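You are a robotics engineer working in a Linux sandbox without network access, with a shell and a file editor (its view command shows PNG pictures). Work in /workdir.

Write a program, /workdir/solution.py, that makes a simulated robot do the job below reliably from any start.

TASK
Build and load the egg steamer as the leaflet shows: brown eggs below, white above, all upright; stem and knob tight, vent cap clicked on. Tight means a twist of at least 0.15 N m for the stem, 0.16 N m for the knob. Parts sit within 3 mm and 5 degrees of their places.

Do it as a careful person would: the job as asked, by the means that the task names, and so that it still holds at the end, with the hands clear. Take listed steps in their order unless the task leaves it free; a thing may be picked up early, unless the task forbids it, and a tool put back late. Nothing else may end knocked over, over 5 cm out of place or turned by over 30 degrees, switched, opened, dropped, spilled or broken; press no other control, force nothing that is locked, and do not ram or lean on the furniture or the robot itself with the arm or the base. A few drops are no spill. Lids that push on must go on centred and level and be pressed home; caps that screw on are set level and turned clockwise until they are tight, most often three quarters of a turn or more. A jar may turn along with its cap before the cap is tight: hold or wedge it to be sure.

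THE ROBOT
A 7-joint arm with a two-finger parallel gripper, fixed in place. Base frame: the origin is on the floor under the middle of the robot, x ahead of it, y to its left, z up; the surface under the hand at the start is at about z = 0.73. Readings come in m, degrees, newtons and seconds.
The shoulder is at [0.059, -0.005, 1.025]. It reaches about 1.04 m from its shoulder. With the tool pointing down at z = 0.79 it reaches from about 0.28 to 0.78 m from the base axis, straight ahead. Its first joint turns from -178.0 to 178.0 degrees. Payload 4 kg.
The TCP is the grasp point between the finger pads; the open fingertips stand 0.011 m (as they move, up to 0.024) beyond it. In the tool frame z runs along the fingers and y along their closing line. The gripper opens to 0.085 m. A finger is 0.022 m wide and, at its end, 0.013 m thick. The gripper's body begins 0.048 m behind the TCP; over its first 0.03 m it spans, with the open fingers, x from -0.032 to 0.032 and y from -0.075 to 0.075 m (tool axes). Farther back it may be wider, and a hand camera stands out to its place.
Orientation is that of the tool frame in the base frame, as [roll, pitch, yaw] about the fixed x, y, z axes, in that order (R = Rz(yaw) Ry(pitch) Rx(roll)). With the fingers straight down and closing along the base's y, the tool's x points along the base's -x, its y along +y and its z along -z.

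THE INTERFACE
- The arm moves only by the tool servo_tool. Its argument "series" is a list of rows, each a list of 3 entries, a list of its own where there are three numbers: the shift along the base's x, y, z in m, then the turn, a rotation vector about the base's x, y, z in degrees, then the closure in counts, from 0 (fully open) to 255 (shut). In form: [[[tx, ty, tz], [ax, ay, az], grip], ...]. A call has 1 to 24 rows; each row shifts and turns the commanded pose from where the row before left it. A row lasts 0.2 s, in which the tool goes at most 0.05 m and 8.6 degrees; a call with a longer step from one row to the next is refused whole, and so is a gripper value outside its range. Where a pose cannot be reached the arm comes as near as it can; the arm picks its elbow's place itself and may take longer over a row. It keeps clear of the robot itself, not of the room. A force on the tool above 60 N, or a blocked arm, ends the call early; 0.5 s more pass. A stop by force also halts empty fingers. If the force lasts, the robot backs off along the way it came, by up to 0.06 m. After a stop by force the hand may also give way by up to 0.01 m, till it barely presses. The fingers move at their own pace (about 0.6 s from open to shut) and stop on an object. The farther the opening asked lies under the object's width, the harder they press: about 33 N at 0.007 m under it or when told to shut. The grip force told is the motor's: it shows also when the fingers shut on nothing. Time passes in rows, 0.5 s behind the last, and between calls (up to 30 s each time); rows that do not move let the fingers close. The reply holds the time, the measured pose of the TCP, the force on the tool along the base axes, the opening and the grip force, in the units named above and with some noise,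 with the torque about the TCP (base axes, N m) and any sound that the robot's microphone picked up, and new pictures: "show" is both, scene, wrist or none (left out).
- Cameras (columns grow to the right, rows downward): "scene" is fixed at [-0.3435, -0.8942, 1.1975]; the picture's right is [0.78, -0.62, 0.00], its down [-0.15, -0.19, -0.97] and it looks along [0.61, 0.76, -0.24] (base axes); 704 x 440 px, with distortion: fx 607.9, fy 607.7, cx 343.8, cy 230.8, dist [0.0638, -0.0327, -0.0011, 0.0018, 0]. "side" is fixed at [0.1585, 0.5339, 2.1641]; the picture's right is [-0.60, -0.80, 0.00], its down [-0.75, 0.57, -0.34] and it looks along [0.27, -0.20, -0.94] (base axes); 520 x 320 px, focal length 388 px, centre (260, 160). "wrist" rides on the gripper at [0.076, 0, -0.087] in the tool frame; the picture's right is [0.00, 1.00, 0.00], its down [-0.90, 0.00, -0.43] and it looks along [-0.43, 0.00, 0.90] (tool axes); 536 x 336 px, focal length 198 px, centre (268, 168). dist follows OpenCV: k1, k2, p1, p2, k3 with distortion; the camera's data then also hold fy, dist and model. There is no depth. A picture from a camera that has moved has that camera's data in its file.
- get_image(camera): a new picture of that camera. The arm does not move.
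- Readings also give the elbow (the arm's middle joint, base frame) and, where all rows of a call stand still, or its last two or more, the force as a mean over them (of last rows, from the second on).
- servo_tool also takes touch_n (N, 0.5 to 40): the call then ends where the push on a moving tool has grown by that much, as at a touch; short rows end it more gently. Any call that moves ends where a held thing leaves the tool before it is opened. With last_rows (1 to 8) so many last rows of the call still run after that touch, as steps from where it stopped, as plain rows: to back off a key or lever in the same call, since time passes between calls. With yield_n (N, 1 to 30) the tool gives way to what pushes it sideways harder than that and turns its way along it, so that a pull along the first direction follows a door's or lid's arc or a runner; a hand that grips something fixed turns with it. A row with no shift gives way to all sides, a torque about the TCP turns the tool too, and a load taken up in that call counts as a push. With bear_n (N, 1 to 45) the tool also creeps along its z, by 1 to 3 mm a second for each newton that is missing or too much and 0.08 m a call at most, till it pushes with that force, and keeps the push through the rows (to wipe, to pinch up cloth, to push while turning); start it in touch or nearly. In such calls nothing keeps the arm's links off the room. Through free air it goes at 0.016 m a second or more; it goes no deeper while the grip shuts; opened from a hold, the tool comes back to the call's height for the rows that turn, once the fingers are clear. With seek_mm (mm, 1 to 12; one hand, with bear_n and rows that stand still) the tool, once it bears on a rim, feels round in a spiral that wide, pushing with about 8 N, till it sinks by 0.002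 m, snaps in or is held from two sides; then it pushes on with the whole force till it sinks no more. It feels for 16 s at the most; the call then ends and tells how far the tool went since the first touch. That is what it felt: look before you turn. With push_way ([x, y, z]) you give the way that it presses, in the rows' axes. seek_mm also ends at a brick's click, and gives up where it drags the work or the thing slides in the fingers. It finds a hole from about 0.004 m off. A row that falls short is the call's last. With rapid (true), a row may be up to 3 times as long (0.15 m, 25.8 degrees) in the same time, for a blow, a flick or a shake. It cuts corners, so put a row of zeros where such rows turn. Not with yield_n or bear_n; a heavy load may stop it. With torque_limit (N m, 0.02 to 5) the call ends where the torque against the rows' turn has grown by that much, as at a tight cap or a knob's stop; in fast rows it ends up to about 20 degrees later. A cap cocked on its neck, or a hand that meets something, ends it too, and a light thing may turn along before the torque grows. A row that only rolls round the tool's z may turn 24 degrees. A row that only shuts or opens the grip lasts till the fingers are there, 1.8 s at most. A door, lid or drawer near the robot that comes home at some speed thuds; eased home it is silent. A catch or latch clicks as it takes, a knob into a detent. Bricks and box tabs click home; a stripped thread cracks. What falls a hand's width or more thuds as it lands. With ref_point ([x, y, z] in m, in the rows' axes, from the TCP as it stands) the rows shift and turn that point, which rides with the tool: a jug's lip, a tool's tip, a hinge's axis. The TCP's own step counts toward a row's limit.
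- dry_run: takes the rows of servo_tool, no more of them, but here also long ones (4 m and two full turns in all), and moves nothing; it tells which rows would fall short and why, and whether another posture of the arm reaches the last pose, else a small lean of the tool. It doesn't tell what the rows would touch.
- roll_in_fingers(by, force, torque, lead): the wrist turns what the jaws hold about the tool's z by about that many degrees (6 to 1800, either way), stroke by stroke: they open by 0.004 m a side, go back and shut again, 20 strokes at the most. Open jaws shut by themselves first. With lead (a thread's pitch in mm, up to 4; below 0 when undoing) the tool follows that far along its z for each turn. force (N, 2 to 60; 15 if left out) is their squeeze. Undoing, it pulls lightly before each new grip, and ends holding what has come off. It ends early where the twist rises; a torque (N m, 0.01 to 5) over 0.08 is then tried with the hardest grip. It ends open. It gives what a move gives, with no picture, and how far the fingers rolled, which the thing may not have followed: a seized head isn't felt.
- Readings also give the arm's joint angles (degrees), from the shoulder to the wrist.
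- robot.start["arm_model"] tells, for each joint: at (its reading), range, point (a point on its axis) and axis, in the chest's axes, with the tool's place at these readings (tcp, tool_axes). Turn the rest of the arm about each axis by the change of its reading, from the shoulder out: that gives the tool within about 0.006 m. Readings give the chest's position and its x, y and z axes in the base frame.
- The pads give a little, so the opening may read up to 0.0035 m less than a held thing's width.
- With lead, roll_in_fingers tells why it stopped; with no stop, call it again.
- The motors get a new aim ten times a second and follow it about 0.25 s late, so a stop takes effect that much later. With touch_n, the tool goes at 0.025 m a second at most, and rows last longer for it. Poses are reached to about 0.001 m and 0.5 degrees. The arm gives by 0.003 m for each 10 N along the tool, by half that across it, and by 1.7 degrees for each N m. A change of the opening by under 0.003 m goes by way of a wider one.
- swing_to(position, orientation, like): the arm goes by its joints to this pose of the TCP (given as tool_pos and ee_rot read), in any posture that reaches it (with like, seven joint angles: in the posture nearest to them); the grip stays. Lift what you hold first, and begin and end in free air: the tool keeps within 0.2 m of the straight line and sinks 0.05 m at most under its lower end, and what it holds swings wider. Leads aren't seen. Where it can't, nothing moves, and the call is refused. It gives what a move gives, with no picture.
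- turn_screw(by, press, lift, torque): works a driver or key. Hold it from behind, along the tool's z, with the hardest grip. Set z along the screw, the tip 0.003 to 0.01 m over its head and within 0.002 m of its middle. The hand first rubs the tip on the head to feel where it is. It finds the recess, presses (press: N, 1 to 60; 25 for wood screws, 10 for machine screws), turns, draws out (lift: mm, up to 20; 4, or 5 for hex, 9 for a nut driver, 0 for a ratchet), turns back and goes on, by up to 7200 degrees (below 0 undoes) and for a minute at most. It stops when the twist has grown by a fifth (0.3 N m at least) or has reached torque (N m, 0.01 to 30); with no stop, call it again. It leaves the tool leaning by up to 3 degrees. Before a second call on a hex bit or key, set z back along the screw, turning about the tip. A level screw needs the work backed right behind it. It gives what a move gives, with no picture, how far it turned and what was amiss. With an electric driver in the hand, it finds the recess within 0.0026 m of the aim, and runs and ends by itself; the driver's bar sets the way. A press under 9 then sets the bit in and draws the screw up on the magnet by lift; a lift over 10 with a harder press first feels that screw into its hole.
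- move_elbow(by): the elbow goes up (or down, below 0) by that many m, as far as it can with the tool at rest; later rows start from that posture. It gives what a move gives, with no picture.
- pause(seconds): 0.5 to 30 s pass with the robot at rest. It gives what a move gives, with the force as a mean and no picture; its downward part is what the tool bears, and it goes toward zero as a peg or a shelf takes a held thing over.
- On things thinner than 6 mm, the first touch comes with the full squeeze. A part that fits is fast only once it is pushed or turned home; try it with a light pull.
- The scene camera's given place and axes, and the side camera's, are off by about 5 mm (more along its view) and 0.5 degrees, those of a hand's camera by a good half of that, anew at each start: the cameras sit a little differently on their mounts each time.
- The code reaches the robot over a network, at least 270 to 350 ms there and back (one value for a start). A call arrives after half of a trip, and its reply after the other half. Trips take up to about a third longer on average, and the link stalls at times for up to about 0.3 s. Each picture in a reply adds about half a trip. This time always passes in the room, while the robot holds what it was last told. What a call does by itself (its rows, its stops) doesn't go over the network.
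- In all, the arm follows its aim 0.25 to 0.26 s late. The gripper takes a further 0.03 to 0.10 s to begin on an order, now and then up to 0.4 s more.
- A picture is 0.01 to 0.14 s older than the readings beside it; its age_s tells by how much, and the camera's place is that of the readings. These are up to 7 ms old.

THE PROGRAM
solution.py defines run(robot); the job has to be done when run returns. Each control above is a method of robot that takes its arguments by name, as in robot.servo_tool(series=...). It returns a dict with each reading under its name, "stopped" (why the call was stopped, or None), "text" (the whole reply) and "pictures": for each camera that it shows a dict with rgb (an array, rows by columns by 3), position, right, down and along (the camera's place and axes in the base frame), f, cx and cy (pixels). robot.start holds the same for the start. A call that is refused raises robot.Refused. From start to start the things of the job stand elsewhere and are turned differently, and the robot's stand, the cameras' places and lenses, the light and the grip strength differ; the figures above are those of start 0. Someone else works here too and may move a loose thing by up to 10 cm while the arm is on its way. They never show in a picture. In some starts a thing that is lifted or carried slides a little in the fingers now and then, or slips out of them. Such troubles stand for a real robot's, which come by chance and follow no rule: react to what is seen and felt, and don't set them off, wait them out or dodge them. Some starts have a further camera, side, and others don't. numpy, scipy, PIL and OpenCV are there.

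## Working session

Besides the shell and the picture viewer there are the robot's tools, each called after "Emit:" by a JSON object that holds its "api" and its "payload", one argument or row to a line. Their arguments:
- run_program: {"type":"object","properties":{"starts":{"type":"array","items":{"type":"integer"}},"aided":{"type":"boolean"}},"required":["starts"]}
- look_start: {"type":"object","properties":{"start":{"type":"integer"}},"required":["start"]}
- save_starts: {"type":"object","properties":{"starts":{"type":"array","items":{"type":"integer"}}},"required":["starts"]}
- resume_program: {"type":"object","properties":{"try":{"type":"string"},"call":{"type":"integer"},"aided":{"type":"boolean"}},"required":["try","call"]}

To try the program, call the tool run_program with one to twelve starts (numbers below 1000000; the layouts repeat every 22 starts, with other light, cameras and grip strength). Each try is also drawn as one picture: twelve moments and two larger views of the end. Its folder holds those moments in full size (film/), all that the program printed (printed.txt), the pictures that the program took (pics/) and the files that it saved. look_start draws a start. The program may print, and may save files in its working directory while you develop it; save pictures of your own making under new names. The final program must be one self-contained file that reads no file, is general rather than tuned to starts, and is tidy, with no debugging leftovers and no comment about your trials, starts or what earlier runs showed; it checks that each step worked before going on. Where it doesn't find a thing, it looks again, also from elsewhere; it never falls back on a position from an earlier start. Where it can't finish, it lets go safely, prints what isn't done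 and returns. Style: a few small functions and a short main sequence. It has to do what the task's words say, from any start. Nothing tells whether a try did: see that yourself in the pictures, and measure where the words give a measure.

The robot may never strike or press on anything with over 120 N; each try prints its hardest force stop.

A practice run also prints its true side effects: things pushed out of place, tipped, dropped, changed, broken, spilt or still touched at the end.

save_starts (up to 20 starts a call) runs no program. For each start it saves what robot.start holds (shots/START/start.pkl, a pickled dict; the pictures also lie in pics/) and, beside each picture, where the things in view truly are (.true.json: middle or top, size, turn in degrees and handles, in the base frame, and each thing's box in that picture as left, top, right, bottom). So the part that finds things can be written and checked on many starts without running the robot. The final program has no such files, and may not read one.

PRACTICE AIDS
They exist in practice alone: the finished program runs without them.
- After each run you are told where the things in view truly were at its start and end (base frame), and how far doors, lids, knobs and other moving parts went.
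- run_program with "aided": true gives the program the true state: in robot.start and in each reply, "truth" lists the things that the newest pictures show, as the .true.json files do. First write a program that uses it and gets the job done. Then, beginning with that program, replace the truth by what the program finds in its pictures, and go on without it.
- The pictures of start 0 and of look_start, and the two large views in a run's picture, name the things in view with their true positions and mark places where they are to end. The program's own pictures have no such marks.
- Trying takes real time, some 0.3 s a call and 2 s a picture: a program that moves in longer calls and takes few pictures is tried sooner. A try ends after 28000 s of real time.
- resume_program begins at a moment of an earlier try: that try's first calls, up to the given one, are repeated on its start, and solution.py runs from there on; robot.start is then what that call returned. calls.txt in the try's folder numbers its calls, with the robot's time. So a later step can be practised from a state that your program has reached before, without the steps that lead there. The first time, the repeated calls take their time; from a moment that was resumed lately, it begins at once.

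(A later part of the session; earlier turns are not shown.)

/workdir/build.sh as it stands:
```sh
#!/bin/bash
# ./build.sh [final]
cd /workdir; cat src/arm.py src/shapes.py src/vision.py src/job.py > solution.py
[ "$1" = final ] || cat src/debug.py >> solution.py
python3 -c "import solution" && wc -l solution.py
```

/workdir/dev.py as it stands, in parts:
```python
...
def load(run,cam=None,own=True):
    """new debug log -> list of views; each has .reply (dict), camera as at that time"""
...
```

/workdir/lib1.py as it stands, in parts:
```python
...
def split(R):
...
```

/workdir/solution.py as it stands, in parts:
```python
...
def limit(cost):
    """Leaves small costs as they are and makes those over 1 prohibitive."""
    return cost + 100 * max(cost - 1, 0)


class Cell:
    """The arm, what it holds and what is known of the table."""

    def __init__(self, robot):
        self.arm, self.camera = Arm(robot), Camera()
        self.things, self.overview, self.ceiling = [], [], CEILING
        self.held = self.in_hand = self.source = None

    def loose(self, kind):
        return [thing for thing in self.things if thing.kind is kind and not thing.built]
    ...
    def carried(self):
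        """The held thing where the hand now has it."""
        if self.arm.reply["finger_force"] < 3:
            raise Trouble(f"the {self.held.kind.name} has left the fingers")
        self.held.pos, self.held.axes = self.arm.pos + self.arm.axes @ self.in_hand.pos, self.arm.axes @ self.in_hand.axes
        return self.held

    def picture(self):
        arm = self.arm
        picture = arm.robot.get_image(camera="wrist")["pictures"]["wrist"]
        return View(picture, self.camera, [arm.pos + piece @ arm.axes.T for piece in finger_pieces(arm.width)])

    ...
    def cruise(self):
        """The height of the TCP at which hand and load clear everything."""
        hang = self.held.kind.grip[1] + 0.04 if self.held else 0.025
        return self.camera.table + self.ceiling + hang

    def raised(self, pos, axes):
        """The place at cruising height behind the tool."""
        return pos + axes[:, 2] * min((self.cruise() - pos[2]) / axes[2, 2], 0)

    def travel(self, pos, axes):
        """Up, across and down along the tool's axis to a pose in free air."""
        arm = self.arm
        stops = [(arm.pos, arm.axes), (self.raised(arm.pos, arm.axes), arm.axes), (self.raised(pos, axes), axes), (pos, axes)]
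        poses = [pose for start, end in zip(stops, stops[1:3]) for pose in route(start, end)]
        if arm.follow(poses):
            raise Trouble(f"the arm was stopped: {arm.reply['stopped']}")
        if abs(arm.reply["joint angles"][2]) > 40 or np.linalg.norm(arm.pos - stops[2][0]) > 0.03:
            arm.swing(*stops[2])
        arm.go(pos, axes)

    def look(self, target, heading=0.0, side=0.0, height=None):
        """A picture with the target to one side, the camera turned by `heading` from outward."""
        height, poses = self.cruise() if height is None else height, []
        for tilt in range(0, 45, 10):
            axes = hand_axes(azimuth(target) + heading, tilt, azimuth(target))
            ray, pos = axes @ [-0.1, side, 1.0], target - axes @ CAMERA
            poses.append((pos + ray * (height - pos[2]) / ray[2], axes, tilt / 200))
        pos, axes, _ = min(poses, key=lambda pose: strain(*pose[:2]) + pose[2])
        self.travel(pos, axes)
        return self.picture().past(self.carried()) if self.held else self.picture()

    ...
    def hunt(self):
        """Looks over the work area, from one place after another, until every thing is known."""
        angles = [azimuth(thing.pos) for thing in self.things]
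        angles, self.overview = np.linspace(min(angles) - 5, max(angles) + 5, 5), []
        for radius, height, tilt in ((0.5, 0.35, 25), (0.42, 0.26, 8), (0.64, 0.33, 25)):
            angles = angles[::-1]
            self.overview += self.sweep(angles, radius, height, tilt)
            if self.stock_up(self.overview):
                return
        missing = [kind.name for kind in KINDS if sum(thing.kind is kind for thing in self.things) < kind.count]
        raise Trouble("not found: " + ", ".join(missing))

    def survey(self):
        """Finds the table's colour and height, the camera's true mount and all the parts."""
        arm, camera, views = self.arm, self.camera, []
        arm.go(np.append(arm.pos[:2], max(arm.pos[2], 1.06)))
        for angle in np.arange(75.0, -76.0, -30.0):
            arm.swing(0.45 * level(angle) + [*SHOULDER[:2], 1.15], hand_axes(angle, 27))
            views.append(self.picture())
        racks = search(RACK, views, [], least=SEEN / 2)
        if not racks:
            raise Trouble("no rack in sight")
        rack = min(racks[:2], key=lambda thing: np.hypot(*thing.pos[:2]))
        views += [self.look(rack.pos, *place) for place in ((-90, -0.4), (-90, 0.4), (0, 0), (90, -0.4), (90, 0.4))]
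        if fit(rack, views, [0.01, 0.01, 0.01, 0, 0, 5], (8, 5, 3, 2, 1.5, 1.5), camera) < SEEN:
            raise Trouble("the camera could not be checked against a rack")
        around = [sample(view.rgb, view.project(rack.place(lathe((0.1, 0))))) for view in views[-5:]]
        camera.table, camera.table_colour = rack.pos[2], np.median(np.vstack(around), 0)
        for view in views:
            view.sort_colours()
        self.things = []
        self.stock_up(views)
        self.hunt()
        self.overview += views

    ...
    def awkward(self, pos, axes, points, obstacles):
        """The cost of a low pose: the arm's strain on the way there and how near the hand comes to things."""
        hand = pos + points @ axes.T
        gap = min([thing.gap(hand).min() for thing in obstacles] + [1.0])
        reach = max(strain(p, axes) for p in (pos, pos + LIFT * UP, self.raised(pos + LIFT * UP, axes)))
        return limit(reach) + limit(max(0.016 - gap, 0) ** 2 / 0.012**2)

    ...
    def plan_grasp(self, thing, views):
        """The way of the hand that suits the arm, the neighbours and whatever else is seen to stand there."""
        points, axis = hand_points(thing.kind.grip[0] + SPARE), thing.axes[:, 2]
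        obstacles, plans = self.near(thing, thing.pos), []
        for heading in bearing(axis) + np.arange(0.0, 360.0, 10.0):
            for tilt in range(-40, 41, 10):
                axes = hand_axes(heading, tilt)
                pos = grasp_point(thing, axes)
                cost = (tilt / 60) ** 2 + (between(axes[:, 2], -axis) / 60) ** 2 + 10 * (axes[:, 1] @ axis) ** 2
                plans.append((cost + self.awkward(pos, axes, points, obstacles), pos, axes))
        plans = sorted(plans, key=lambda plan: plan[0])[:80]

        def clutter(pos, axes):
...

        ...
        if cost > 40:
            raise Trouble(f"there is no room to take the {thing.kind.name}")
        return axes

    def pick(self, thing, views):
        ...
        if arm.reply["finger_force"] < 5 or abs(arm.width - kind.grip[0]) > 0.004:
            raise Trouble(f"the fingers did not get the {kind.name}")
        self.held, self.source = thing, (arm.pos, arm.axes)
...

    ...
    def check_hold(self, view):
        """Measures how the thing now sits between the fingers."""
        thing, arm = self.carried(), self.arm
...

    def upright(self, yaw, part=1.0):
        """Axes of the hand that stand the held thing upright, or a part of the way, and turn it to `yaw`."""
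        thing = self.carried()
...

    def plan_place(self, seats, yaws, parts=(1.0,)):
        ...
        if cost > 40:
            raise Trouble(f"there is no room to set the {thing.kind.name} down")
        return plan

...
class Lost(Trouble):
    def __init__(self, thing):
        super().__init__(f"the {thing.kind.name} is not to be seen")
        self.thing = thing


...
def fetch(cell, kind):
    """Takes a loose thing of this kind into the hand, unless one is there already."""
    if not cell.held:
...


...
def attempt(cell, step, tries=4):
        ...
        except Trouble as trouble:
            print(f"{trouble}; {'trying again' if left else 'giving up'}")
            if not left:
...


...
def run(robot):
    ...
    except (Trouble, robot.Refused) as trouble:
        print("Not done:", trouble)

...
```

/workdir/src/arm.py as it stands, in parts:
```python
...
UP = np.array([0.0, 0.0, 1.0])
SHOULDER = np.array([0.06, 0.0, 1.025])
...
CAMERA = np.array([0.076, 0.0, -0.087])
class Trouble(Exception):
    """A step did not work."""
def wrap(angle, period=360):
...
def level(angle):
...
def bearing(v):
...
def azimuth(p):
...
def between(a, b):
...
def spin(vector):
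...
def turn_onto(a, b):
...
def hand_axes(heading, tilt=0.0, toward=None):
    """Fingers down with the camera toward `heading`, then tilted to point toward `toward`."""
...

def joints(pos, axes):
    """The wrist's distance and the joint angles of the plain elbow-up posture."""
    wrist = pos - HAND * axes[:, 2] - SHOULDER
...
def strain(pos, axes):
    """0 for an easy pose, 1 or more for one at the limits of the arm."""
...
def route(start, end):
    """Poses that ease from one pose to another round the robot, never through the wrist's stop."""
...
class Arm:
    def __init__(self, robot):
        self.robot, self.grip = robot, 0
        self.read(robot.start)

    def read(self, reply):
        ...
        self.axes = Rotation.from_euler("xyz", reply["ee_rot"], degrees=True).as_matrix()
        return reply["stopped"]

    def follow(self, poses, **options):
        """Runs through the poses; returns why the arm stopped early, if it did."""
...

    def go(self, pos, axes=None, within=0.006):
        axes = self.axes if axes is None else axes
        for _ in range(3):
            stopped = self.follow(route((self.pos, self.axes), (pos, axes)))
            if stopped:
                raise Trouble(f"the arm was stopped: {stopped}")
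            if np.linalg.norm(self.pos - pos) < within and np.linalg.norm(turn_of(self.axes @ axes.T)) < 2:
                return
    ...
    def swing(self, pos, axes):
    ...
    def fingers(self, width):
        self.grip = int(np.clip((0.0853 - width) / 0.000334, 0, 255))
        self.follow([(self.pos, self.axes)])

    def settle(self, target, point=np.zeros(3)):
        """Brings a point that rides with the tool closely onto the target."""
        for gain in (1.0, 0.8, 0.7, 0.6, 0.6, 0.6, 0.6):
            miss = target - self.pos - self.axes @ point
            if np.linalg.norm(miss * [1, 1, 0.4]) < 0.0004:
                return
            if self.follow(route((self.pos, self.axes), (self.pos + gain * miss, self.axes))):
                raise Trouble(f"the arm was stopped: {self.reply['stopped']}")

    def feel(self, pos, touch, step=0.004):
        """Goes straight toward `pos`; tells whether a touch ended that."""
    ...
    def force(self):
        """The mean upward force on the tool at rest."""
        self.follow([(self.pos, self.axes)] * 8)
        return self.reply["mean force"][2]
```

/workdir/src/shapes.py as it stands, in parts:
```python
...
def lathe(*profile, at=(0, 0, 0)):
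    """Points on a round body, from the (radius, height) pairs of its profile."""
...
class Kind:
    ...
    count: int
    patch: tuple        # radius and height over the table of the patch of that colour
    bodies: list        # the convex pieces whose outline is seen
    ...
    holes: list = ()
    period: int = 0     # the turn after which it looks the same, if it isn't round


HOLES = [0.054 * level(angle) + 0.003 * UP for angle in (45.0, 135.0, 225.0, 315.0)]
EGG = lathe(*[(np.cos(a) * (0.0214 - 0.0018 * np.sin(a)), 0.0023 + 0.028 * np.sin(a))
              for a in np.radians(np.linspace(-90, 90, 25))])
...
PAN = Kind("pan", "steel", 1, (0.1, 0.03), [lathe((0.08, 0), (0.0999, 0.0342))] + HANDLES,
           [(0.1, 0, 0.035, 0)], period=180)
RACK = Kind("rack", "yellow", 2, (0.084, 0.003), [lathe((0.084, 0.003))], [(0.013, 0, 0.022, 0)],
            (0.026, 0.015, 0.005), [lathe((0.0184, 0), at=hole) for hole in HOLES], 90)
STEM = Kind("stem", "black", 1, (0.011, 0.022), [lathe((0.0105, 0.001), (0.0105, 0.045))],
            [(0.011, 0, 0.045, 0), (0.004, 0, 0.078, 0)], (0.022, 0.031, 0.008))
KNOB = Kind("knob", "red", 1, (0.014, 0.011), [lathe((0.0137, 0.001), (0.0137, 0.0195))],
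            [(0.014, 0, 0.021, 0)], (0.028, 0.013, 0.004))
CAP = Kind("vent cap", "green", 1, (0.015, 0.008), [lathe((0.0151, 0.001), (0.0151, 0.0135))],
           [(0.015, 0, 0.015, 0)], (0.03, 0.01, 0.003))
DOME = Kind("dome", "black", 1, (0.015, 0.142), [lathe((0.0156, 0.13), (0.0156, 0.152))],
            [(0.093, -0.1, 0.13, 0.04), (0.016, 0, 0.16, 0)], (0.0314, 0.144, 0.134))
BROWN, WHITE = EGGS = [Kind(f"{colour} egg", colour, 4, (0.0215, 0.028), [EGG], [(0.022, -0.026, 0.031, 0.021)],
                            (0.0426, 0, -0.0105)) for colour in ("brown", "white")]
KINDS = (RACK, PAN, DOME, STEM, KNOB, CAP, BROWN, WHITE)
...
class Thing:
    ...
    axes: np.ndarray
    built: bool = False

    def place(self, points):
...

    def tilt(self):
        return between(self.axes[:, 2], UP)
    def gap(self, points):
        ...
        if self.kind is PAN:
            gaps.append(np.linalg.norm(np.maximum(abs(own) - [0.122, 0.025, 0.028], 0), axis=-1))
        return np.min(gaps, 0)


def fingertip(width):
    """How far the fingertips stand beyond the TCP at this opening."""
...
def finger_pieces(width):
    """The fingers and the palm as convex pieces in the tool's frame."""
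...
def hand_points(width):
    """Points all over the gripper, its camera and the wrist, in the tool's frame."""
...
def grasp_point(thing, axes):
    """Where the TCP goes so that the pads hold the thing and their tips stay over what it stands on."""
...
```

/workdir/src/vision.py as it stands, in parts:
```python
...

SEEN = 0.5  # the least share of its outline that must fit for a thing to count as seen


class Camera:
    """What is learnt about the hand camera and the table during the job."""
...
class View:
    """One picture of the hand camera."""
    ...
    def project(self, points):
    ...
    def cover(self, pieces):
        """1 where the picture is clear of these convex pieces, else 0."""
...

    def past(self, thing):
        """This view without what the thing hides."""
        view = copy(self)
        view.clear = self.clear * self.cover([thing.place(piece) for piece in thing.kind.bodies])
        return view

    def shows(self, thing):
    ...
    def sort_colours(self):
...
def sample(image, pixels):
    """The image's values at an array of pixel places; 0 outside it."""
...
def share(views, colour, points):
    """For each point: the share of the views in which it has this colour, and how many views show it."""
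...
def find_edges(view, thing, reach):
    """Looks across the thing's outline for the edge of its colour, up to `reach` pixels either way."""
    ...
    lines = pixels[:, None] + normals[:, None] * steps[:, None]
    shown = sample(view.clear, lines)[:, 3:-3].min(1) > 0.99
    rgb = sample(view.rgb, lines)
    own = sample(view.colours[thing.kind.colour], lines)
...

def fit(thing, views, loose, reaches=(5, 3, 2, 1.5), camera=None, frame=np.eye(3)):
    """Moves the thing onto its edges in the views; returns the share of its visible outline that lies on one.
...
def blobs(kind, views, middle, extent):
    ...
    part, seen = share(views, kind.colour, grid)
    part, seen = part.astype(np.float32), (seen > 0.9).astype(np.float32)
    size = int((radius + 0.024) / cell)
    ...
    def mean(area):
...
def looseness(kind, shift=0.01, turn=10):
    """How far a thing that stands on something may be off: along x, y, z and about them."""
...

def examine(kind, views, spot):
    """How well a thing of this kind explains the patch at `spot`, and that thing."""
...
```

```bash
cd /workdir && python3 - <<'EOF'
s=open('src/arm.py').read()
s=s.replace('''def joints(pos, axes):''','''# ---------------------------------------------------------------- the arm

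def joints(pos, axes):''')
s=s.replace('''        self.robot, self.grip = robot, 0
''','''        self.robot, self.grip, self.heard = robot, 0, ""
''')
s=s.replace('''        return reply["stopped"]

    def follow''','''        self.heard += "".join(line for line in reply["text"].splitlines() if line.startswith("heard"))
        return reply["stopped"]

    def follow''')
s=s.replace('''    def go(self, pos, axes=None, within=0.006):
        axes = self.axes if axes is None else axes
        for _ in range(3):
            stopped = self.follow(route((self.pos, self.axes), (pos, axes)))
            if stopped:
                raise Trouble(f"the arm was stopped: {stopped}")
''','''    def move(self, poses):
        if self.follow(poses):
            raise Trouble(f"the arm was stopped ({self.reply['stopped']})")

    def stay(self, rows, **options):
        self.follow([(self.pos, self.axes)] * rows, **options)

    def go(self, pos, axes=None, within=0.006):
        axes = self.axes if axes is None else axes
        for _ in range(3):
            self.move(route((self.pos, self.axes), (pos, axes)))
''')
s=s.replace('''        self.follow([(self.pos, self.axes)])

    def settle''','''        self.stay(1)

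    def settle''')
s=s.replace('''        for gain in (1.0, 0.8, 0.7, 0.6, 0.6, 0.6, 0.6):
            miss = target - self.pos - self.axes @ point
            if np.linalg.norm(miss * [1, 1, 0.4]) < 0.0004:
                return
            if self.follow(route((self.pos, self.axes), (self.pos + gain * miss, self.axes))):
                raise Trouble(f"the arm was stopped: {self.reply['stopped']}")
''','''        for gain, within in zip((1.0, 0.8) + (0.6,) * 6, np.linspace(0.0004, 0.0008, 8)):
            miss = target - self.pos - self.axes @ point
            if np.linalg.norm(miss * [1, 1, 0.4]) < within:
                return
            self.move(route((self.pos, self.axes), (self.pos + gain * miss, self.axes)))
''')
s=s.replace('''        self.follow([(self.pos, self.axes)] * 8)
''','''        self.stay(8)
''')
open('src/arm.py','w').write(s)

s=open('src/shapes.py').read()
s=s.replace('''    patch: tuple        # radius and height over the table of the patch of that colour''','''    patch: tuple        # radius and height of the patch of that colour''')
s=s.replace('''    period: int = 0     # the turn after which it looks the same, if it isn't round
''','''    period: int = 0     # the turn after which it looks the same, if it isn't round
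    seen: float = 0.5   # the least share of its outline that must fit for it to count as seen
''')
s=s.replace('''           [(0.1, 0, 0.035, 0)], period=180)''','''           [(0.012, 0, 0.054, 0)], period=180, seen=0.38)''')
s=s.replace("(0.0215, 0.028), [EGG]","(0.0215, 0.002), [EGG]")
s=s.replace('''    def tilt(self):''','''    def centre(self):
        return self.place(self.kind.bodies[0].mean(0))

    def tilt(self):''')
s=s.replace('''            gaps.append(np.linalg.norm(np.maximum(abs(own) - [0.122, 0.025, 0.028], 0), axis=-1))
        return np.min(gaps, 0)
''','''            gaps.append(np.hypot(np.maximum(abs(out - 0.097) - 0.003, 0), np.maximum(height - 0.035, 0)))
            gaps.append(np.linalg.norm(np.maximum(abs(abs(own) - [0.11, 0, 0]) - [0.012, 0.025, 0.028], 0), axis=-1))
        return np.min(gaps, 0)


def moved(things, shift, turn):
    """Copies of the things, turned as one body about the first one's origin and shifted."""
    pivot = things[0].pos
    return [Thing(thing.kind, pivot + shift + turn @ (thing.pos - pivot), turn @ thing.axes) for thing in things]
''')
s=s.replace("    built: bool = False\n","")
open('src/shapes.py','w').write(s)

s=open('src/vision.py').read()
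s=s.replace('''SEEN = 0.5  # the least share of its outline that must fit for a thing to count as seen


''','')
s=s.replace('''    def past(self, thing):
        """This view without what the thing hides."""
        view = copy(self)
        view.clear = self.clear * self.cover([thing.place(piece) for piece in thing.kind.bodies])
        return view
''','''    def past(self, things):
        """This view without what the things hide."""
        view = copy(self)
        view.clear = self.clear * self.cover([thing.place(thing.kind.bodies[0]) for thing in things])
        return view

    def in_front(self, thing, things):
        """Those of the things that may hide a part of this one: the higher ones, and nearer ones as high."""
        def before(there, here):
            nearer = np.linalg.norm(there - self.pos) < np.linalg.norm(here - self.pos)
            return np.linalg.norm(there - here) < 0.2 and there[2] - here[2] > (-0.008 if nearer else 0.008)

        return [other for other in things if other.kind is not PAN and before(other.centre(), thing.centre())]
''')
s=s.replace('''    shown = sample(view.clear, lines)[:, 3:-3].min(1) > 0.99
''','''    shown = (sample(view.clear, lines)[:, 3:-3].min(1) > 0.99) & (thing.place(points)[:, 2] > thing.pos[2] - 0.012)
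''')
i=s.index('def fit(');
s=s[:i]+'''def fit(things, views, loose, around=(), reaches=(5, 3, 2, 1.5), camera=None, frame=np.eye(3)):
    """Moves the things, as one body, onto their edges in the views.

    Returns the share of their visible outline that then lies on an edge, and the moved things.
    `loose` tells how far they may be off: along the frame's x, y, z in m and about them in degrees.
    The things `around` may hide them. With `camera`, the camera's mount is fitted too.
    """
    spread = np.append(loose, [0.003] * 3 + [0.4] * 3 if camera else [])
    state, mount = np.zeros(len(spread)), camera and (camera.shift, camera.turn)
    sights = [(view.past(view.in_front(thing, [*things, *around])), index)
              for view in views for index, thing in enumerate(things)]

    def changed(state):
        change = state * spread
        if camera:
            camera.shift, camera.turn = mount[0] + change[6:9], mount[1] + change[9:]
        return moved(things, frame @ change[:3], spin(frame @ change[3:6]))

    def misses(state):
        now = changed(state)
        return np.concatenate([((view.project(now[index].place(points)) - pixels) * normals).sum(1)
                               for (view, index), (points, normals, pixels, _) in zip(sights, edges)])

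    for reach in reaches:
        edges = [find_edges(view, changed(state)[index], reach) for view, index in sights]
        slopes = np.stack([misses(state + step) - misses(state - step) for step in 0.01 * np.eye(len(state))], 1) / 0.02
        for _ in range(4):
            miss = misses(state)
            weighted = slopes.T / (1 + (miss / (0.25 * reach)) ** 2) / 0.8**2
            state = state - np.linalg.solve(weighted @ slopes + np.eye(len(state)), weighted @ miss + state)
    return np.exp(-(misses(state) / 0.7) ** 2).sum() / max(sum(edge[3] for edge in edges), 20), changed(state)


def blobs(kind, views, middle, extent):
    """Places within `extent` of `middle`, and as high, where the views agree on the patch of such a thing."""
    cell, (radius, height) = 0.004, kind.patch
    steps = np.arange(-extent, extent, cell)
    grid = np.stack(np.meshgrid(middle[0] + steps, middle[1] + steps, middle[2]), -1)[:, :, 0]
    part, seen = share(views, kind.colour, grid + height * UP)
'''+s[s.index("    part, seen = part.astype(np.float32)"):s.index('def examine(')]+'''def examine(model, views, spot, around):
    """How well the things of the model explain the views when the first one is at `spot`, and those things."""
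    kind, period = model[0].kind, max(thing.kind.period for thing in model)
    guesses = [moved(model, spot - model[0].pos, spin(turn * UP)) for turn in np.arange(0.0, period or 1, 15)]
    views = sorted((view for view in views if view.shows(guesses[0][0])), key=lambda v: np.linalg.norm(v.pos - spot))[:5]
    if len(views) < 2 or np.hypot(*spot[:2]) > 1.05:
        return 0.0, None
    fits = [fit(guess, views, looseness(kind), around) for guess in guesses]
    if kind in EGGS and (fits[0][0] < 0.75 or fits[0][1][0].tilt() > 12):
        fits += [fit([Thing(kind, spot - 0.004 * UP, spin(90 * level(a)))], views, looseness(kind, turn=20), around)
                 for a in np.arange(0.0, 360.0, 60.0)]
    return max(fits, key=lambda result: result[0])


def search(model, views, known, extent, least):
    """Copies of the model that the views show within `extent` of it besides the known things, the surest first."""
    spots, found = blobs(model[0].kind, views, model[0].pos, extent), []
    for quality, things in sorted((examine(model, views, spot, known) for spot in spots), key=lambda result: -result[0]):
        if quality > least and all(other.gap(things[0].centre()) > 0.002 for other in known + [f[0] for f in found]):
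            found.append(things)
    return found
'''
open('src/vision.py','w').write(s)
EOF
cat > src/job.py <<'EOF'


# ---------------------------------------------------------------- handling

CEILING = 0.185   # over the table: nothing that stands on it reaches this high
LIFT = 0.06       # the upright part of every approach
SPARE = 0.016     # how much wider than a thing the fingers open


def limit(cost):
    """Leaves small costs as they are and makes those over 1 prohibitive."""
    return cost + 100 * max(cost - 1, 0)


class Cell:
    """The arm, what it holds and what is known of the table."""

    def __init__(self, robot):
        self.arm, self.camera = Arm(robot), Camera()
        self.things, self.built, self.overview = [], [], []
        self.held = self.in_hand = self.source = None

    def loose(self, kind):
        return [thing for thing in self.things if thing.kind is kind and thing not in self.built]

    def besides(self, things):
        return [other for other in self.things if other not in things and other is not self.held]

    def base(self):
        """The uppermost large part of the steamer."""
        return [thing for thing in self.built if thing.kind in (PAN, RACK, DOME)][-1]

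    def group(self, thing):
        """The thing and those that are seen to move with it."""
        if thing not in self.built:
            return [thing]
        rest = self.built[self.built.index(self.base()):] if self.base().kind is DOME else self.built
        return [thing] + [other for other in rest if other is not thing]

    def carried(self):
        """The held thing where the hand now has it."""
        arm, thing = self.arm, self.held
        if arm.reply["finger_force"] < 3:
            raise Trouble(f"the {thing.kind.name} has left the fingers")
        thing.pos, thing.axes = arm.pos + arm.axes @ self.in_hand.pos, arm.axes @ self.in_hand.axes
        return thing

    def picture(self):
        arm = self.arm
        picture = arm.robot.get_image(camera="wrist")["pictures"]["wrist"]
        return View(picture, self.camera, [arm.pos + piece @ arm.axes.T for piece in finger_pieces(arm.width)])

    # ---- free travel

    def cruise(self):
        """The height of the TCP at which hand and load clear everything."""
        top = max([self.camera.table + CEILING] + [thing.pos[2] + CEILING for thing in self.built if thing.kind is DOME])
        return top + (self.held.kind.grip[1] + 0.04 if self.held else 0.025)

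    def raised(self, pos, axes):
        """The place at cruising height behind the tool."""
        return pos + axes[:, 2] * min((self.cruise() - pos[2]) / axes[2, 2], 0)

    def travel(self, pos, axes):
        """Up, across and down along the tool's axis to a pose in free air."""
        arm = self.arm
        start, end = (self.raised(arm.pos, arm.axes), arm.axes), (self.raised(pos, axes), axes)
        arm.move(route((arm.pos, arm.axes), start) + route(start, end))
        if abs(arm.reply["joint angles"][2]) > 40 or np.linalg.norm(arm.pos - end[0]) > 0.03:
            arm.swing(*end)
        arm.go(pos, axes)

    def withdraw(self):
        self.arm.go(self.arm.pos + LIFT * UP, within=0.02)

    def look(self, target, heading, side):
        """A picture with the target to one side, the camera turned by `heading` from outward."""
        height, poses = max(self.cruise(), target[2] + 0.12), []
        for tilt in range(0, 45, 10):
            axes = hand_axes(azimuth(target) + heading, tilt, azimuth(target))
            ray, pos = axes @ [-0.1, side, 1.0], target - axes @ CAMERA
            poses.append((pos + ray * (height - pos[2]) / ray[2], axes, tilt / 200))
        pos, axes, _ = min(poses, key=lambda pose: strain(*pose[:2]) + pose[2])
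        self.travel(pos, axes)
        return self.picture().past([self.carried()] if self.held else [])

    # ---- finding things

    def find(self, kind, views, least):
        """Things of this kind on the table that are not known yet."""
        model = Thing(kind, np.array([0.2, 0.0, self.camera.table + (0.026 if kind in EGGS else 0)]), np.eye(3))
        return [things[0] for things in search([model], views, self.besides([]), 0.9, least)]

    def missing(self):
        return [kind for kind in KINDS for _ in range(kind.count - sum(thing.kind is kind for thing in self.things))]

    def stock_up(self, views):
        for kind in dict.fromkeys(self.missing()):
            self.things += self.find(kind, views, kind.seen)[:self.missing().count(kind)]

    def hunt(self):
        """Looks over the work area, from one place after another, until every thing is known."""
        angles = [azimuth(thing.pos) for thing in self.things]
        angles, self.overview = np.linspace(min(angles) - 5, max(angles) + 5, 5), []
        for radius, height, tilt in ((0.5, 0.35, 25), (0.42, 0.26, 8), (0.64, 0.33, 25)):
            angles = angles[::-1]
            for angle in angles:
                self.travel(radius * level(angle) + [*SHOULDER[:2], self.camera.table + height], hand_axes(angle, tilt))
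                self.overview.append(self.picture())
            self.stock_up(self.overview)
            if not self.missing():
                return
        raise Trouble("not found: " + ", ".join(kind.name for kind in self.missing()))

    def survey(self):
        """Finds the table's colour and height, the camera's true mount and all the parts."""
        arm, camera, views, self.things = self.arm, self.camera, [], []
        arm.go(np.append(arm.pos[:2], max(arm.pos[2], 1.06)))
        for angle in np.arange(75.0, -76.0, -30.0):
            arm.swing(0.45 * level(angle) + [*SHOULDER[:2], 1.15], hand_axes(angle, 27))
            views.append(self.picture())
        racks = self.find(RACK, views, RACK.seen / 2)
        if not racks:
            raise Trouble("no rack in sight")
        rack = min(racks[:2], key=lambda thing: np.hypot(*thing.pos[:2]))
        views += [self.look(rack.pos, *place) for place in ((-90, -0.4), (-90, 0.4), (0, 0), (90, -0.4), (90, 0.4))]
        quality, (rack,) = fit([rack], views, [0.01, 0.01, 0.01, 0, 0, 5], (), (8, 5, 3, 2, 1.5, 1.5), camera)
        if quality < 0.7:
            raise Trouble("the camera could not be checked against a rack")
        around = [sample(view.rgb, view.project(rack.place(lathe((0.1, 0))))) for view in views[-5:]]
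        camera.table, camera.table_colour = rack.pos[2], np.median(np.vstack(around), 0)
        for view in views:
            view.sort_colours()
        self.stock_up(views)
        self.hunt()
        self.overview += views
        self.built = self.loose(PAN)

    def measure(self, things, views, loose):
        """Fits the things, as one body, near where they were; tells whether they were seen there."""
        quality, fitted = fit(things, views, loose, self.besides(things))
        if quality > things[0].kind.seen:
            for thing, new in zip(things, fitted):
                thing.pos, thing.axes = new.pos, new.axes
        return quality > things[0].kind.seen

    def update(self, thing, views):
        """Finds the thing where it was or else nearby; tells whether it was seen."""
        group = self.group(thing)
        if self.measure(group, views, looseness(thing.kind)):
            return True
        for found in search(group, views, self.besides(group), 0.15, thing.kind.seen)[:1]:
            for thing, new in zip(group, found):
                thing.pos, thing.axes = new.pos, new.axes
            return True
        return False

    def locate(self, thing):
        """Finds the thing and its neighbours anew from close by; returns the views."""
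        sides, views = (0.9, -0.9) if self.held and self.held.kind in (RACK, DOME) else (0.4, -0.4), []
        for heading in (0, 70, -70):
            views += [self.look(thing.centre(), heading, side) for side in sides]
            if self.update(thing, views):
                for other in self.besides(self.built + [thing]):
                    if other.gap(thing.pos) < 0.15 and all(view.shows(other) for view in views):
                        self.update(other, views)
                return views
        if thing not in self.built:
            self.things.remove(thing)
        raise Trouble(f"the {thing.kind.name} is not to be seen")

    def confirm(self, thing, views):
        """A last look before the hand goes down: at how the held thing sits, and whether this one has stayed."""
        view, group, before = self.picture(), self.group(thing), thing.pos
        if self.held:
            self.check_hold(view)
            view = view.past([self.carried()])
        self.measure(group, views + [view], looseness(thing.kind, 0.003, 4))
        if not self.measure(group, [view], [0.002, 0.002, 0, 0, 0, 0]) or np.linalg.norm(thing.pos - before) > 0.005:
            raise Trouble(f"the {thing.kind.name} is not where it was")

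    def check_hold(self, view):
        """Measures how the thing now sits between the fingers."""
        thing, arm = self.carried(), self.arm
        quality, (seen,) = fit([thing], [view], [0.002, 0.0005, 0.002, 1, 3, 1], (), (12, 8, 5, 3, 2, 1.5), frame=arm.axes)
        if quality > thing.kind.seen:
            self.in_hand = Thing(thing.kind, (seen.pos - arm.pos) @ arm.axes, arm.axes.T @ seen.axes)

    # ---- picking and placing

    def awkward(self, pos, axes, points, obstacles):
        """The cost of a low pose: the arm's strain on the way there and how near the hand comes to things."""
        hand = pos + points @ axes.T
        gap = min([thing.gap(hand).min() for thing in obstacles] + [1.0])
        reach = max(strain(p, axes) for p in (pos, pos + LIFT * UP, self.raised(pos + LIFT * UP, axes)))
        return limit(reach) + limit(max(0.016 - gap, 0) ** 2 / 0.012**2)

    def obstacles(self, thing, pos):
        """What the hand must keep clear of with the thing at `pos`; what lies right under that does not count."""
        return [other for other in self.besides([thing]) if other.gap(pos) < 0.2
                and (other.kind in EGGS or np.linalg.norm((other.pos - pos)[:2]) > 0.01)]

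    def plan_grasp(self, thing, views):
        """The way of the hand that suits the arm, the neighbours and whatever else is seen to stand there."""
        points, axis = hand_points(thing.kind.grip[0] + SPARE), thing.axes[:, 2]
        obstacles, plans = self.obstacles(thing, thing.pos), []
        for heading in bearing(axis) + np.arange(0.0, 360.0, 10.0):
            for tilt in range(-40, 41, 10):
                axes = hand_axes(heading, tilt)
                pos = grasp_point(thing, axes)
                cost = (tilt / 60) ** 2 + (between(axes[:, 2], -axis) / 60) ** 2 + 10 * (axes[:, 1] @ axis) ** 2
                plans.append((cost + self.awkward(pos, axes, points, obstacles), pos, axes))
        plans = sorted(plans, key=lambda plan: plan[0])[:80]

        def clutter(pos, axes):
            low = pos + points @ axes.T
            flat, seen = share(self.overview + views, "flat", low[np.argsort(low[:, 2])[:200]])
            return 5 * np.mean((seen > 0.9) & (flat * seen < 0.9))

        if np.linalg.norm((thing.pos - self.base().pos)[:2]) > 0.1:
            plans = [(cost + clutter(pos, axes), pos, axes) for cost, pos, axes in plans]
        cost, _, axes = min(plans, key=lambda plan: plan[0])
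        if cost > 40:
            raise Trouble(f"there is no room to take the {thing.kind.name}")
        return axes

    def reach(self, thing, axes, views):
        """Brings the open fingers round the thing."""
        arm = self.arm
        arm.fingers(thing.kind.grip[0] + SPARE)
        self.travel(grasp_point(thing, axes) + LIFT * UP, axes)
        self.confirm(thing, views)
        pos = grasp_point(thing, arm.axes)
        if arm.feel(pos + 0.003 * UP, 5):
            raise Trouble(f"the hand met something at the {thing.kind.name}")
        arm.settle(pos)

    def clasp(self, kind):
        arm = self.arm
        arm.fingers(kind.grip[0] - (0.0045 if kind in EGGS else 0.01))
        if arm.reply["finger_force"] < 5 or abs(arm.width - kind.grip[0]) > 0.004:
            raise Trouble(f"the fingers did not get the {kind.name}")

    def fetch(self, kind):
        """Takes a loose thing of this kind into the hand, unless one is there already."""
        if self.held:
            return self.carried()
        if not self.loose(kind):
            self.hunt()
        arm, thing = self.arm, min(self.loose(kind), key=lambda thing: np.hypot(*thing.pos[:2]) - (thing.tilt() > 15))
        views = self.locate(thing)
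        self.reach(thing, self.plan_grasp(thing, views), views)
        self.clasp(kind)
        self.held, self.source = thing, (arm.pos, arm.axes)
        self.in_hand = Thing(kind, (thing.pos - arm.pos) @ arm.axes, arm.axes.T @ thing.axes)
        self.in_hand.pos -= self.in_hand.place(kind.grip[1] * UP) * [0, 1, 0]
        arm.go(arm.pos + LIFT * UP)
        return self.carried()

    def upright(self, yaw, part=1.0):
        """Axes of the hand that stand the held thing upright, or a part of the way, and turn it to `yaw`."""
        thing = self.carried()
        lean = spin(part * turn_onto(thing.axes[:, 2], UP))
        return spin((yaw - bearing((lean @ thing.axes)[:, 0])) * UP) @ lean @ self.arm.axes

    def plan_place(self, seats, yaws, parts=(1.0,)):
        """The best of the seats for the held thing, the way of the hand there and how much of its tilt that undoes."""
        thing, plans = self.carried(), []
        points = hand_points(thing.kind.grip[0] + SPARE)
        for index, seat in enumerate(seats):
            obstacles = self.obstacles(thing, seat)
            for part in parts:
                for yaw in yaws:
                    axes, left = self.upright(yaw, part), (1 - part) * thing.tilt()
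                    cost = (left > 0) + left / 20 + max(between(axes[:, 2], -UP) - 43, 0)
                    cost += self.awkward(seat - axes @ self.in_hand.pos, axes, points, obstacles)
                    plans.append((cost, index, axes, part))
        cost, *plan = min(plans, key=lambda plan: plan[0])
        if cost > 40:
            raise Trouble(f"there is no room to set the {thing.kind.name} down")
        return plan

    def release(self):
        self.arm.fingers(self.carried().kind.grip[0] + SPARE)
        self.held = None

    def recover(self):
        """Gets the hand clear after a step has failed, and forgets where a dropped thing was."""
        arm = self.arm
        if self.held and arm.reply["finger_force"] < 3:
            self.things.remove(self.held)
            self.held = None
        if not self.held:
            arm.fingers(min(arm.width + 0.01, 0.085))
        if arm.pos[2] < self.cruise() - 0.02:
            self.withdraw()

    def put_back(self):
        """Sets the held thing down where it came from."""
        pos, axes = self.source
        self.travel(pos + LIFT * UP, axes)
        self.arm.feel(pos - 0.005 * UP, 3)
        self.release()
        self.withdraw()


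# ---------------------------------------------------------------- the steps of the leaflet

def set_on(cell, kind, top, seat):
    """Lowers a part over the steamer's middle from the height `top` to the height `seat` over its base part."""
    arm, base = cell.arm, cell.base()
    views = cell.locate(base)
    thing, pan = cell.fetch(kind), cell.built[0]
    _, axes, _ = cell.plan_place([base.place(seat * UP)], bearing(pan.axes[:, 0]) + np.arange(0.0, 360.0, kind.period or 15))
    cell.travel(base.place((top + 0.03) * UP) - axes @ cell.in_hand.pos, axes)
    cell.confirm(base, views)
    yaw = bearing(cell.carried().axes[:, 0])
    axes = cell.upright(yaw + wrap(bearing(pan.axes[:, 0]) - yaw, kind.period) if kind.period else yaw)
    arm.go(base.place((top + 0.006) * UP) - axes @ cell.in_hand.pos, axes)
    arm.settle(base.place((top + 0.003) * UP), cell.in_hand.pos)
    for _ in range(3):
        touched = arm.feel(arm.pos - (cell.carried().pos[2] - base.pos[2] - seat + 0.006) * UP, 4, 0.002)
        if cell.carried().pos[2] - base.pos[2] - seat < 0.003:
            break
        arm.stay(2, bear_n=8, seek_mm=4, push_way=[0, 0, -1])
    if not touched or abs(cell.carried().pos[2] - base.pos[2] - seat) > 0.003:
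        raise Trouble(f"the {kind.name} did not come to rest in its place")
    cell.release()
    thing.pos, thing.axes = base.place(seat * UP), spin(bearing(thing.axes[:, 0]) * UP)
    cell.built.append(thing)
    cell.withdraw()


def inspect(cell):
    """Measures the steamer from all round; returns the views."""
    base = cell.base()
    views = [cell.look(base.pos, heading, side) for heading in (-60, 60) for side in (0.5, -0.5)]
    if not cell.update(base, views):
        raise Trouble("the steamer is not to be seen")
    for thing in (cell.built[0], base):
        cell.measure([thing], views, [0, 0, 0, 0, 0, 3])
    return views


def tighten(cell, torque):
    """Runs the part that was set on last down its thread, then twists it tight while pressing the pan onto the table."""
    arm, part = cell.arm, cell.built[-1]
    cell.reach(part, hand_axes(azimuth(part.pos)), cell.locate(cell.base()))
    for _ in range(6):
        if not arm.read(arm.robot.roll_in_fingers(by=720, force=15, torque=0.08, lead=1)):
            continue
        cell.clasp(part.kind)
        arm.stay(3, bear_n=6)
        tight = arm.follow([(arm.pos, spin(-angle * UP) @ arm.axes) for angle in np.arange(1.0, 25.0)], torque_limit=torque)
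        twist = np.mean([arm.stay(1) or arm.reply["moment"][2] for _ in range(4)])
        arm.fingers(part.kind.grip[0] + SPARE)
        if twist > 0.19:
            cell.withdraw()
            inspect(cell)
            return
    raise Trouble(f"the {part.kind.name} did not get tight")


def seats(rack):
    return [rack.place(hole + 0.0138 * UP) for hole in HOLES]


def seat_egg(cell, kind):
    """Sets an egg into a free hole of the upper rack so far, as upright as the hand can."""
    arm, rack = cell.arm, cell.base()
    views = cell.locate(rack)
    egg = cell.fetch(kind)
    free = [k for k, seat in enumerate(seats(rack)) if all(other.gap(seat) > 0.01 for other in cell.besides([]))]
    parts = (1.0, 0.9, 0.8, 0.7, 0.6, 0.5, 0.4) if egg.tilt() > 15 else (1.0,)
    index, axes, part = cell.plan_place([seats(rack)[k] for k in free], np.arange(0.0, 360.0, 15.0), parts)
    cell.travel(seats(rack)[free[index]] + LIFT * UP - axes @ cell.in_hand.pos, axes)
    cell.confirm(rack, views)
    if part == 1.0:
        axes = cell.upright(bearing(cell.carried().axes[:, 0]))
    lean = axes @ cell.in_hand.axes[:, 2]
    seat = seats(rack)[free[index]] + 0.0046 * lean[2] * lean * [1, 1, 0]
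    arm.go(seat + 0.02 * UP - axes @ cell.in_hand.pos, axes)
    if not arm.feel(seat + 0.005 * UP - arm.axes @ cell.in_hand.pos, 3, 0.002):
        arm.settle(seat + 0.003 * UP, cell.in_hand.pos)
    if not arm.feel(arm.pos - 0.009 * UP, 2, 0.0006) or np.linalg.norm(cell.carried().pos - seat) > 0.005:
        raise Trouble(f"the {kind.name} did not come to rest in its hole")
    cell.release()
    if part == 1.0:
        cell.built.append(egg)
    cell.withdraw()


def load_eggs(cell, kind):
    """Fills the upper rack so far with eggs, and sets those anew that do not stand upright in their holes."""
    def eggs():
        return [thing for thing in cell.built if thing.kind is kind]

    for _ in range(12):
        if len(eggs()) < kind.count:
            attempt(cell, seat_egg, kind)
        if len(eggs()) == kind.count:
            views = inspect(cell)
            for egg in eggs():
                seen = cell.measure([egg], views, looseness(kind, 0.003))
                if not seen or egg.tilt() > 4.5 or min(np.linalg.norm(egg.pos - seat) for seat in seats(cell.base())) > 0.003:
                    cell.built.remove(egg)
            if len(eggs()) == kind.count:
                return
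    raise Trouble(f"the {kind.name}s do not all stand upright")


def press_cap(cell):
    """Presses the cap home with the shut fingertips; if it is not heard to snap, tries it with a light pull."""
    arm, cap = cell.arm, cell.built[-1]
    axes, top = hand_axes(azimuth(cap.pos)), cap.place((0.015 + fingertip(0.0)) * UP)
    cell.travel(top + 0.03 * UP, axes)
    arm.fingers(0.0)
    arm.settle(top + 0.008 * UP)
    if not arm.feel(top - 0.006 * UP, 3, 0.001):
        raise Trouble("the vent cap is not on the dome")
    arm.heard = ""
    arm.stay(8, bear_n=22)
    cell.withdraw()
    if "snap" not in arm.heard or True:
        cell.reach(cap, axes, [])
        cell.clasp(CAP)
        start, before = arm.pos, arm.force()
        arm.feel(start + 0.003 * UP, 8, 0.0005)
        pull = before - arm.force()
        arm.feel(start - 0.002 * UP, 5, 0.0005)
        arm.fingers(CAP.grip[0] + SPARE)
        cell.withdraw()
        if pull < 1.2:
            raise Trouble("the vent cap has not clicked on")


STEPS = [
    ("finding the parts", Cell.survey),
    ("lower rack", set_on, RACK, 0.054, 0.02),
    ("stem", set_on, STEM, 0.034, 0.026),
    ("tightening the stem", tighten, 0.22),
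    ("brown eggs", load_eggs, BROWN),
    ("upper rack", set_on, RACK, 0.1, 0.066),
    ("knob", set_on, KNOB, 0.034, 0.026),
    ("tightening the knob", tighten, 0.21),
    ("white eggs", load_eggs, WHITE),
    ("dome", set_on, DOME, 0.049, -0.064),
    ("vent cap", set_on, CAP, 0.16, 0.1535),
    ("pressing the vent cap home", press_cap),
]


def attempt(cell, step, *details):
    for left in (3, 2, 1, 0):
        try:
            return step(cell, *details)
        except (Trouble, cell.arm.robot.Refused) as trouble:
            print(f"{trouble}; {'trying again' if left else 'giving up'}")
            cell.recover()
    raise Trouble("a step kept failing")


def run(robot):
    cell, todo = Cell(robot), list(STEPS)
    try:
        while todo:
            attempt(cell, *todo[0][1:])
            todo.pop(0)
    except (Trouble, robot.Refused):
        print("Not done:", ", ".join(step[0] for step in todo))
        if cell.held:
            cell.put_back()
EOF
cat > src/debug.py <<'EOF'


# ======== development only
import pickle, traceback, time, functools, sys
np.set_printoptions(precision=4, suppress=True, linewidth=220)
_LOG, _OUT, _CELL, _TAG = [], [], [], ['']
def _p(*a):
    c = _CELL[0]; _OUT.append('%6.1f ' % c.arm.reply['t'] + ' '.join(str(x) for x in a))
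def _true(thing):
    names = {'rack': 'egg rack', 'pan': 'steamer pan', 'dome': 'steamer dome', 'brown egg': 'large egg', 'white egg': 'large egg'}
    T = [t for t in (_LOG[-1]['truth'] or []) if t['name'] == names.get(thing.kind.name, thing.kind.name)] if _LOG else []
    if not T: return ''
    t = min(T, key=lambda t: np.linalg.norm(np.array(t['centre']) - thing.pos))
    return 'TRUE %s yaw %s tilt %s' % (t['centre'], t['yaw'], t['tilt'])
def _d(t): return '%s %s tilt %.1f@%.0f yaw %.1f' % (t.kind.name, t.pos.round(4), t.tilt(), bearing(t.axes[:, 2]), bearing(t.axes[:, 0]))
def _state(c):
    T = c.things; ix = lambda t: T.index(t) if t in T else None
    return dict(things=[(t.kind.name, t.pos.copy(), t.axes.copy()) for t in T], built=[ix(t) for t in c.built], held=c.held and ix(c.held),
                in_hand=c.held and (c.held.kind.name, c.in_hand.pos.copy(), c.in_hand.axes.copy()), camera=dict(vars(c.camera)), source=c.source, grip=c.arm.grip)
_STATES = {}
class _Robot:
    def __init__(s, r): s.r, s.start, s.Refused, s.n = r, r.start, r.Refused, 0
    def __getattr__(s, name):
        def call(**kw):
            out = getattr(s.r, name)(**kw); s.n += 1; c = _CELL[0]
            if name == 'get_image':
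                p = out['pictures']['wrist']
                _LOG.append(dict(tag=_TAG[0], t=c.arm.reply['t'], pictures={'wrist': {**p, 'rgb': cv2.imencode('.png', p['rgb'])[1]}}, truth=out.get('truth'), pose={k: v for k, v in c.arm.reply.items() if k not in ('pictures', 'truth')}, **_state(c)))
                _p('   pic', len(_LOG) - 1, _TAG[0])
            else:
                ex = [l for l in out['text'].split('\n') if l and l.split(':')[0] not in ('t', 'tool_pos', 'ee_rot', 'contact_force', 'moment', 'width', 'finger_force', 'joint angles', 'elbow', 'chest position', 'chest axes', "joints allow a turn about the tool's z of")]
                ex = [l.replace('the force on the tool changed by as much as was asked', 'TOUCH').split('; the commanded')[0] for l in ex]
                _p('     #%d' % s.n, name.replace('servo_tool', 'st'), len(kw.get('series', [])), {k: v for k, v in kw.items() if k not in ('series', 'position', 'orientation', 'like')} or '', out['tool_pos'], 'F', out['contact_force'], 'Mz', out['moment'][2], 'w', out['width'], out['finger_force'], 'q', np.round(out['joint angles']).astype(int).tolist(), ex or '')
            return out
        return call
def _wrap(owner, name, after=None):
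    f = getattr(owner, name) if isinstance(owner, type) else owner[name]
    @functools.wraps(f)
    def g(*a, **k):
        old = _TAG[0]
        if after is None: _TAG[0] = name; _p('>', name, *[x.kind.name if isinstance(x, Thing) else x.name for x in a if isinstance(x, (Thing, Kind))])
        try: r = f(*a, **k)
        finally: _TAG[0] = old
        if after: after(r, *a, **k)
        return r
    setattr(owner, name, g) if isinstance(owner, type) else owner.__setitem__(name, g)
for _n in ('hunt', 'locate', 'reach', 'recover', 'put_back'): _wrap(Cell, _n)
for _n in ('seat_egg', 'inspect'): _wrap(globals(), _n)
def _fit(r, things, views, *a, **k):
    who = sys._getframe(2).f_code.co_name
    if who == 'measure': who = sys._getframe(3).f_code.co_name
    if who == 'update' and sys._getframe(4).f_code.co_name == 'locate' and sys._getframe(4).f_locals['thing'] is not things[0]:
        if r[0] > 0.5: return
        who = 'neighbour'
    if who not in ('examine', '<listcomp>'): _p('  fit', who, '%dv %dt' % (len(views), len(things)), 'q %.2f' % r[0], _d(r[1][0]), _true(r[1][0]))
_wrap(globals(), 'fit', _fit)
_wrap(globals(), 'search', lambda r, m, v, k, e, l: e < 0.5 and _p('  search', m[0].kind.name, [_d(x[0]) for x in r]))
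_wrap(Cell, 'carried', lambda r, c: sys._getframe(2).f_code.co_name in ('check_hold', 'release') and _p('  held', sys._getframe(2).f_code.co_name, _d(r)))
_wrap(Cell, 'plan_grasp', lambda r, c, t, v: _p('  grasp heading %.0f tilt %.0f' % (wrap(bearing(r[:, 0]) - azimuth(t.pos)), between(r[:, 2], -UP))))
_wrap(Cell, 'plan_place', lambda r, c, s, *a: _p('  place heading %.0f tilt %.0f' % (wrap(bearing(r[1][:, 0]) - azimuth(s[r[0]])), between(r[1][:, 2], -UP)), r[2], 'seat', s[r[0]]))
_init = Cell.__init__
RESUME = None
def _cell(s, robot):
    _CELL[:] = [s]; _init(s, robot)
    if RESUME:
        K = {k.name: k for k in KINDS}; R = RESUME; A = np.array
        s.things = [Thing(K[n], A(p), A(a)) for n, p, a in R['things']]; s.built = [s.things[i] for i in R['built']]
        vars(s.camera).update({k: A(v, np.float32) if k == 'table_colour' else A(v) for k, v in R['camera'].items()}); s.arm.grip = R['grip']
        del STEPS[:R['step']]
Cell.__init__ = _cell
_attempt = attempt
def attempt(cell, step, *a):
    name = [i for i, s in enumerate(_ALL) if s[1:] == (step, *a)]
    if name:
        _TAG[0] = step.__name__; _p('=== step', name[0], _ALL[name[0]][0], 'after call', cell.arm.robot.n); _STATES[name[0]] = dict(_state(cell), call=cell.arm.robot.n, step=name[0])
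    return _attempt(cell, step, *a)
_ALL = list(STEPS)
_print = print
def print(*a): _p('!!', *a); _print('%.0f' % _CELL[0].arm.reply['t'], *[str(x)[:90] for x in a])
_run = run
def run(robot):
    t0 = time.time()
    try: _run(_Robot(robot))
    except Exception: _p(traceback.format_exc()); _print(traceback.format_exc()[-700:])
    open('trace.txt', 'w').write('\n'.join(_OUT)); pickle.dump(_LOG, open('log.pkl', 'wb')); pickle.dump(_STATES, open('states.pkl', 'wb')); _print('wall %.0f' % (time.time() - t0))
EOF
cat > resume.py <<'EOF'
"""python3 resume.py RUN STEP : appends the saved state to solution.py and prints the call number"""
import pickle,glob,sys,numpy as np
f=glob.glob(f'runs/{sys.argv[1]}*/states.pkl')[0];S=pickle.load(open(f,'rb'))[int(sys.argv[2])]
def plain(x):
    if isinstance(x,dict): return {k:plain(v) for k,v in x.items()}
    if isinstance(x,(list,tuple)): return [plain(v) for v in x]
    return x.tolist() if hasattr(x,'tolist') else x
open('solution.py','a').write('RESUME = %r\n'%plain(S));print(f,'call',S['call'])
EOF
./build.sh; python3 -c "
import pickle;s=pickle.load(open('shots/0/start.pkl','rb'));print(s.keys())"
```

```text
1034 solution.py
dict_keys(['stopped', 'text', 't', 'tool_pos', 'ee_rot', 'contact_force', 'moment', 'width', 'finger_force', 'joint angles', 'elbow', 'chest position', 'chest axes', 'pictures', 'arm_model'])
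```

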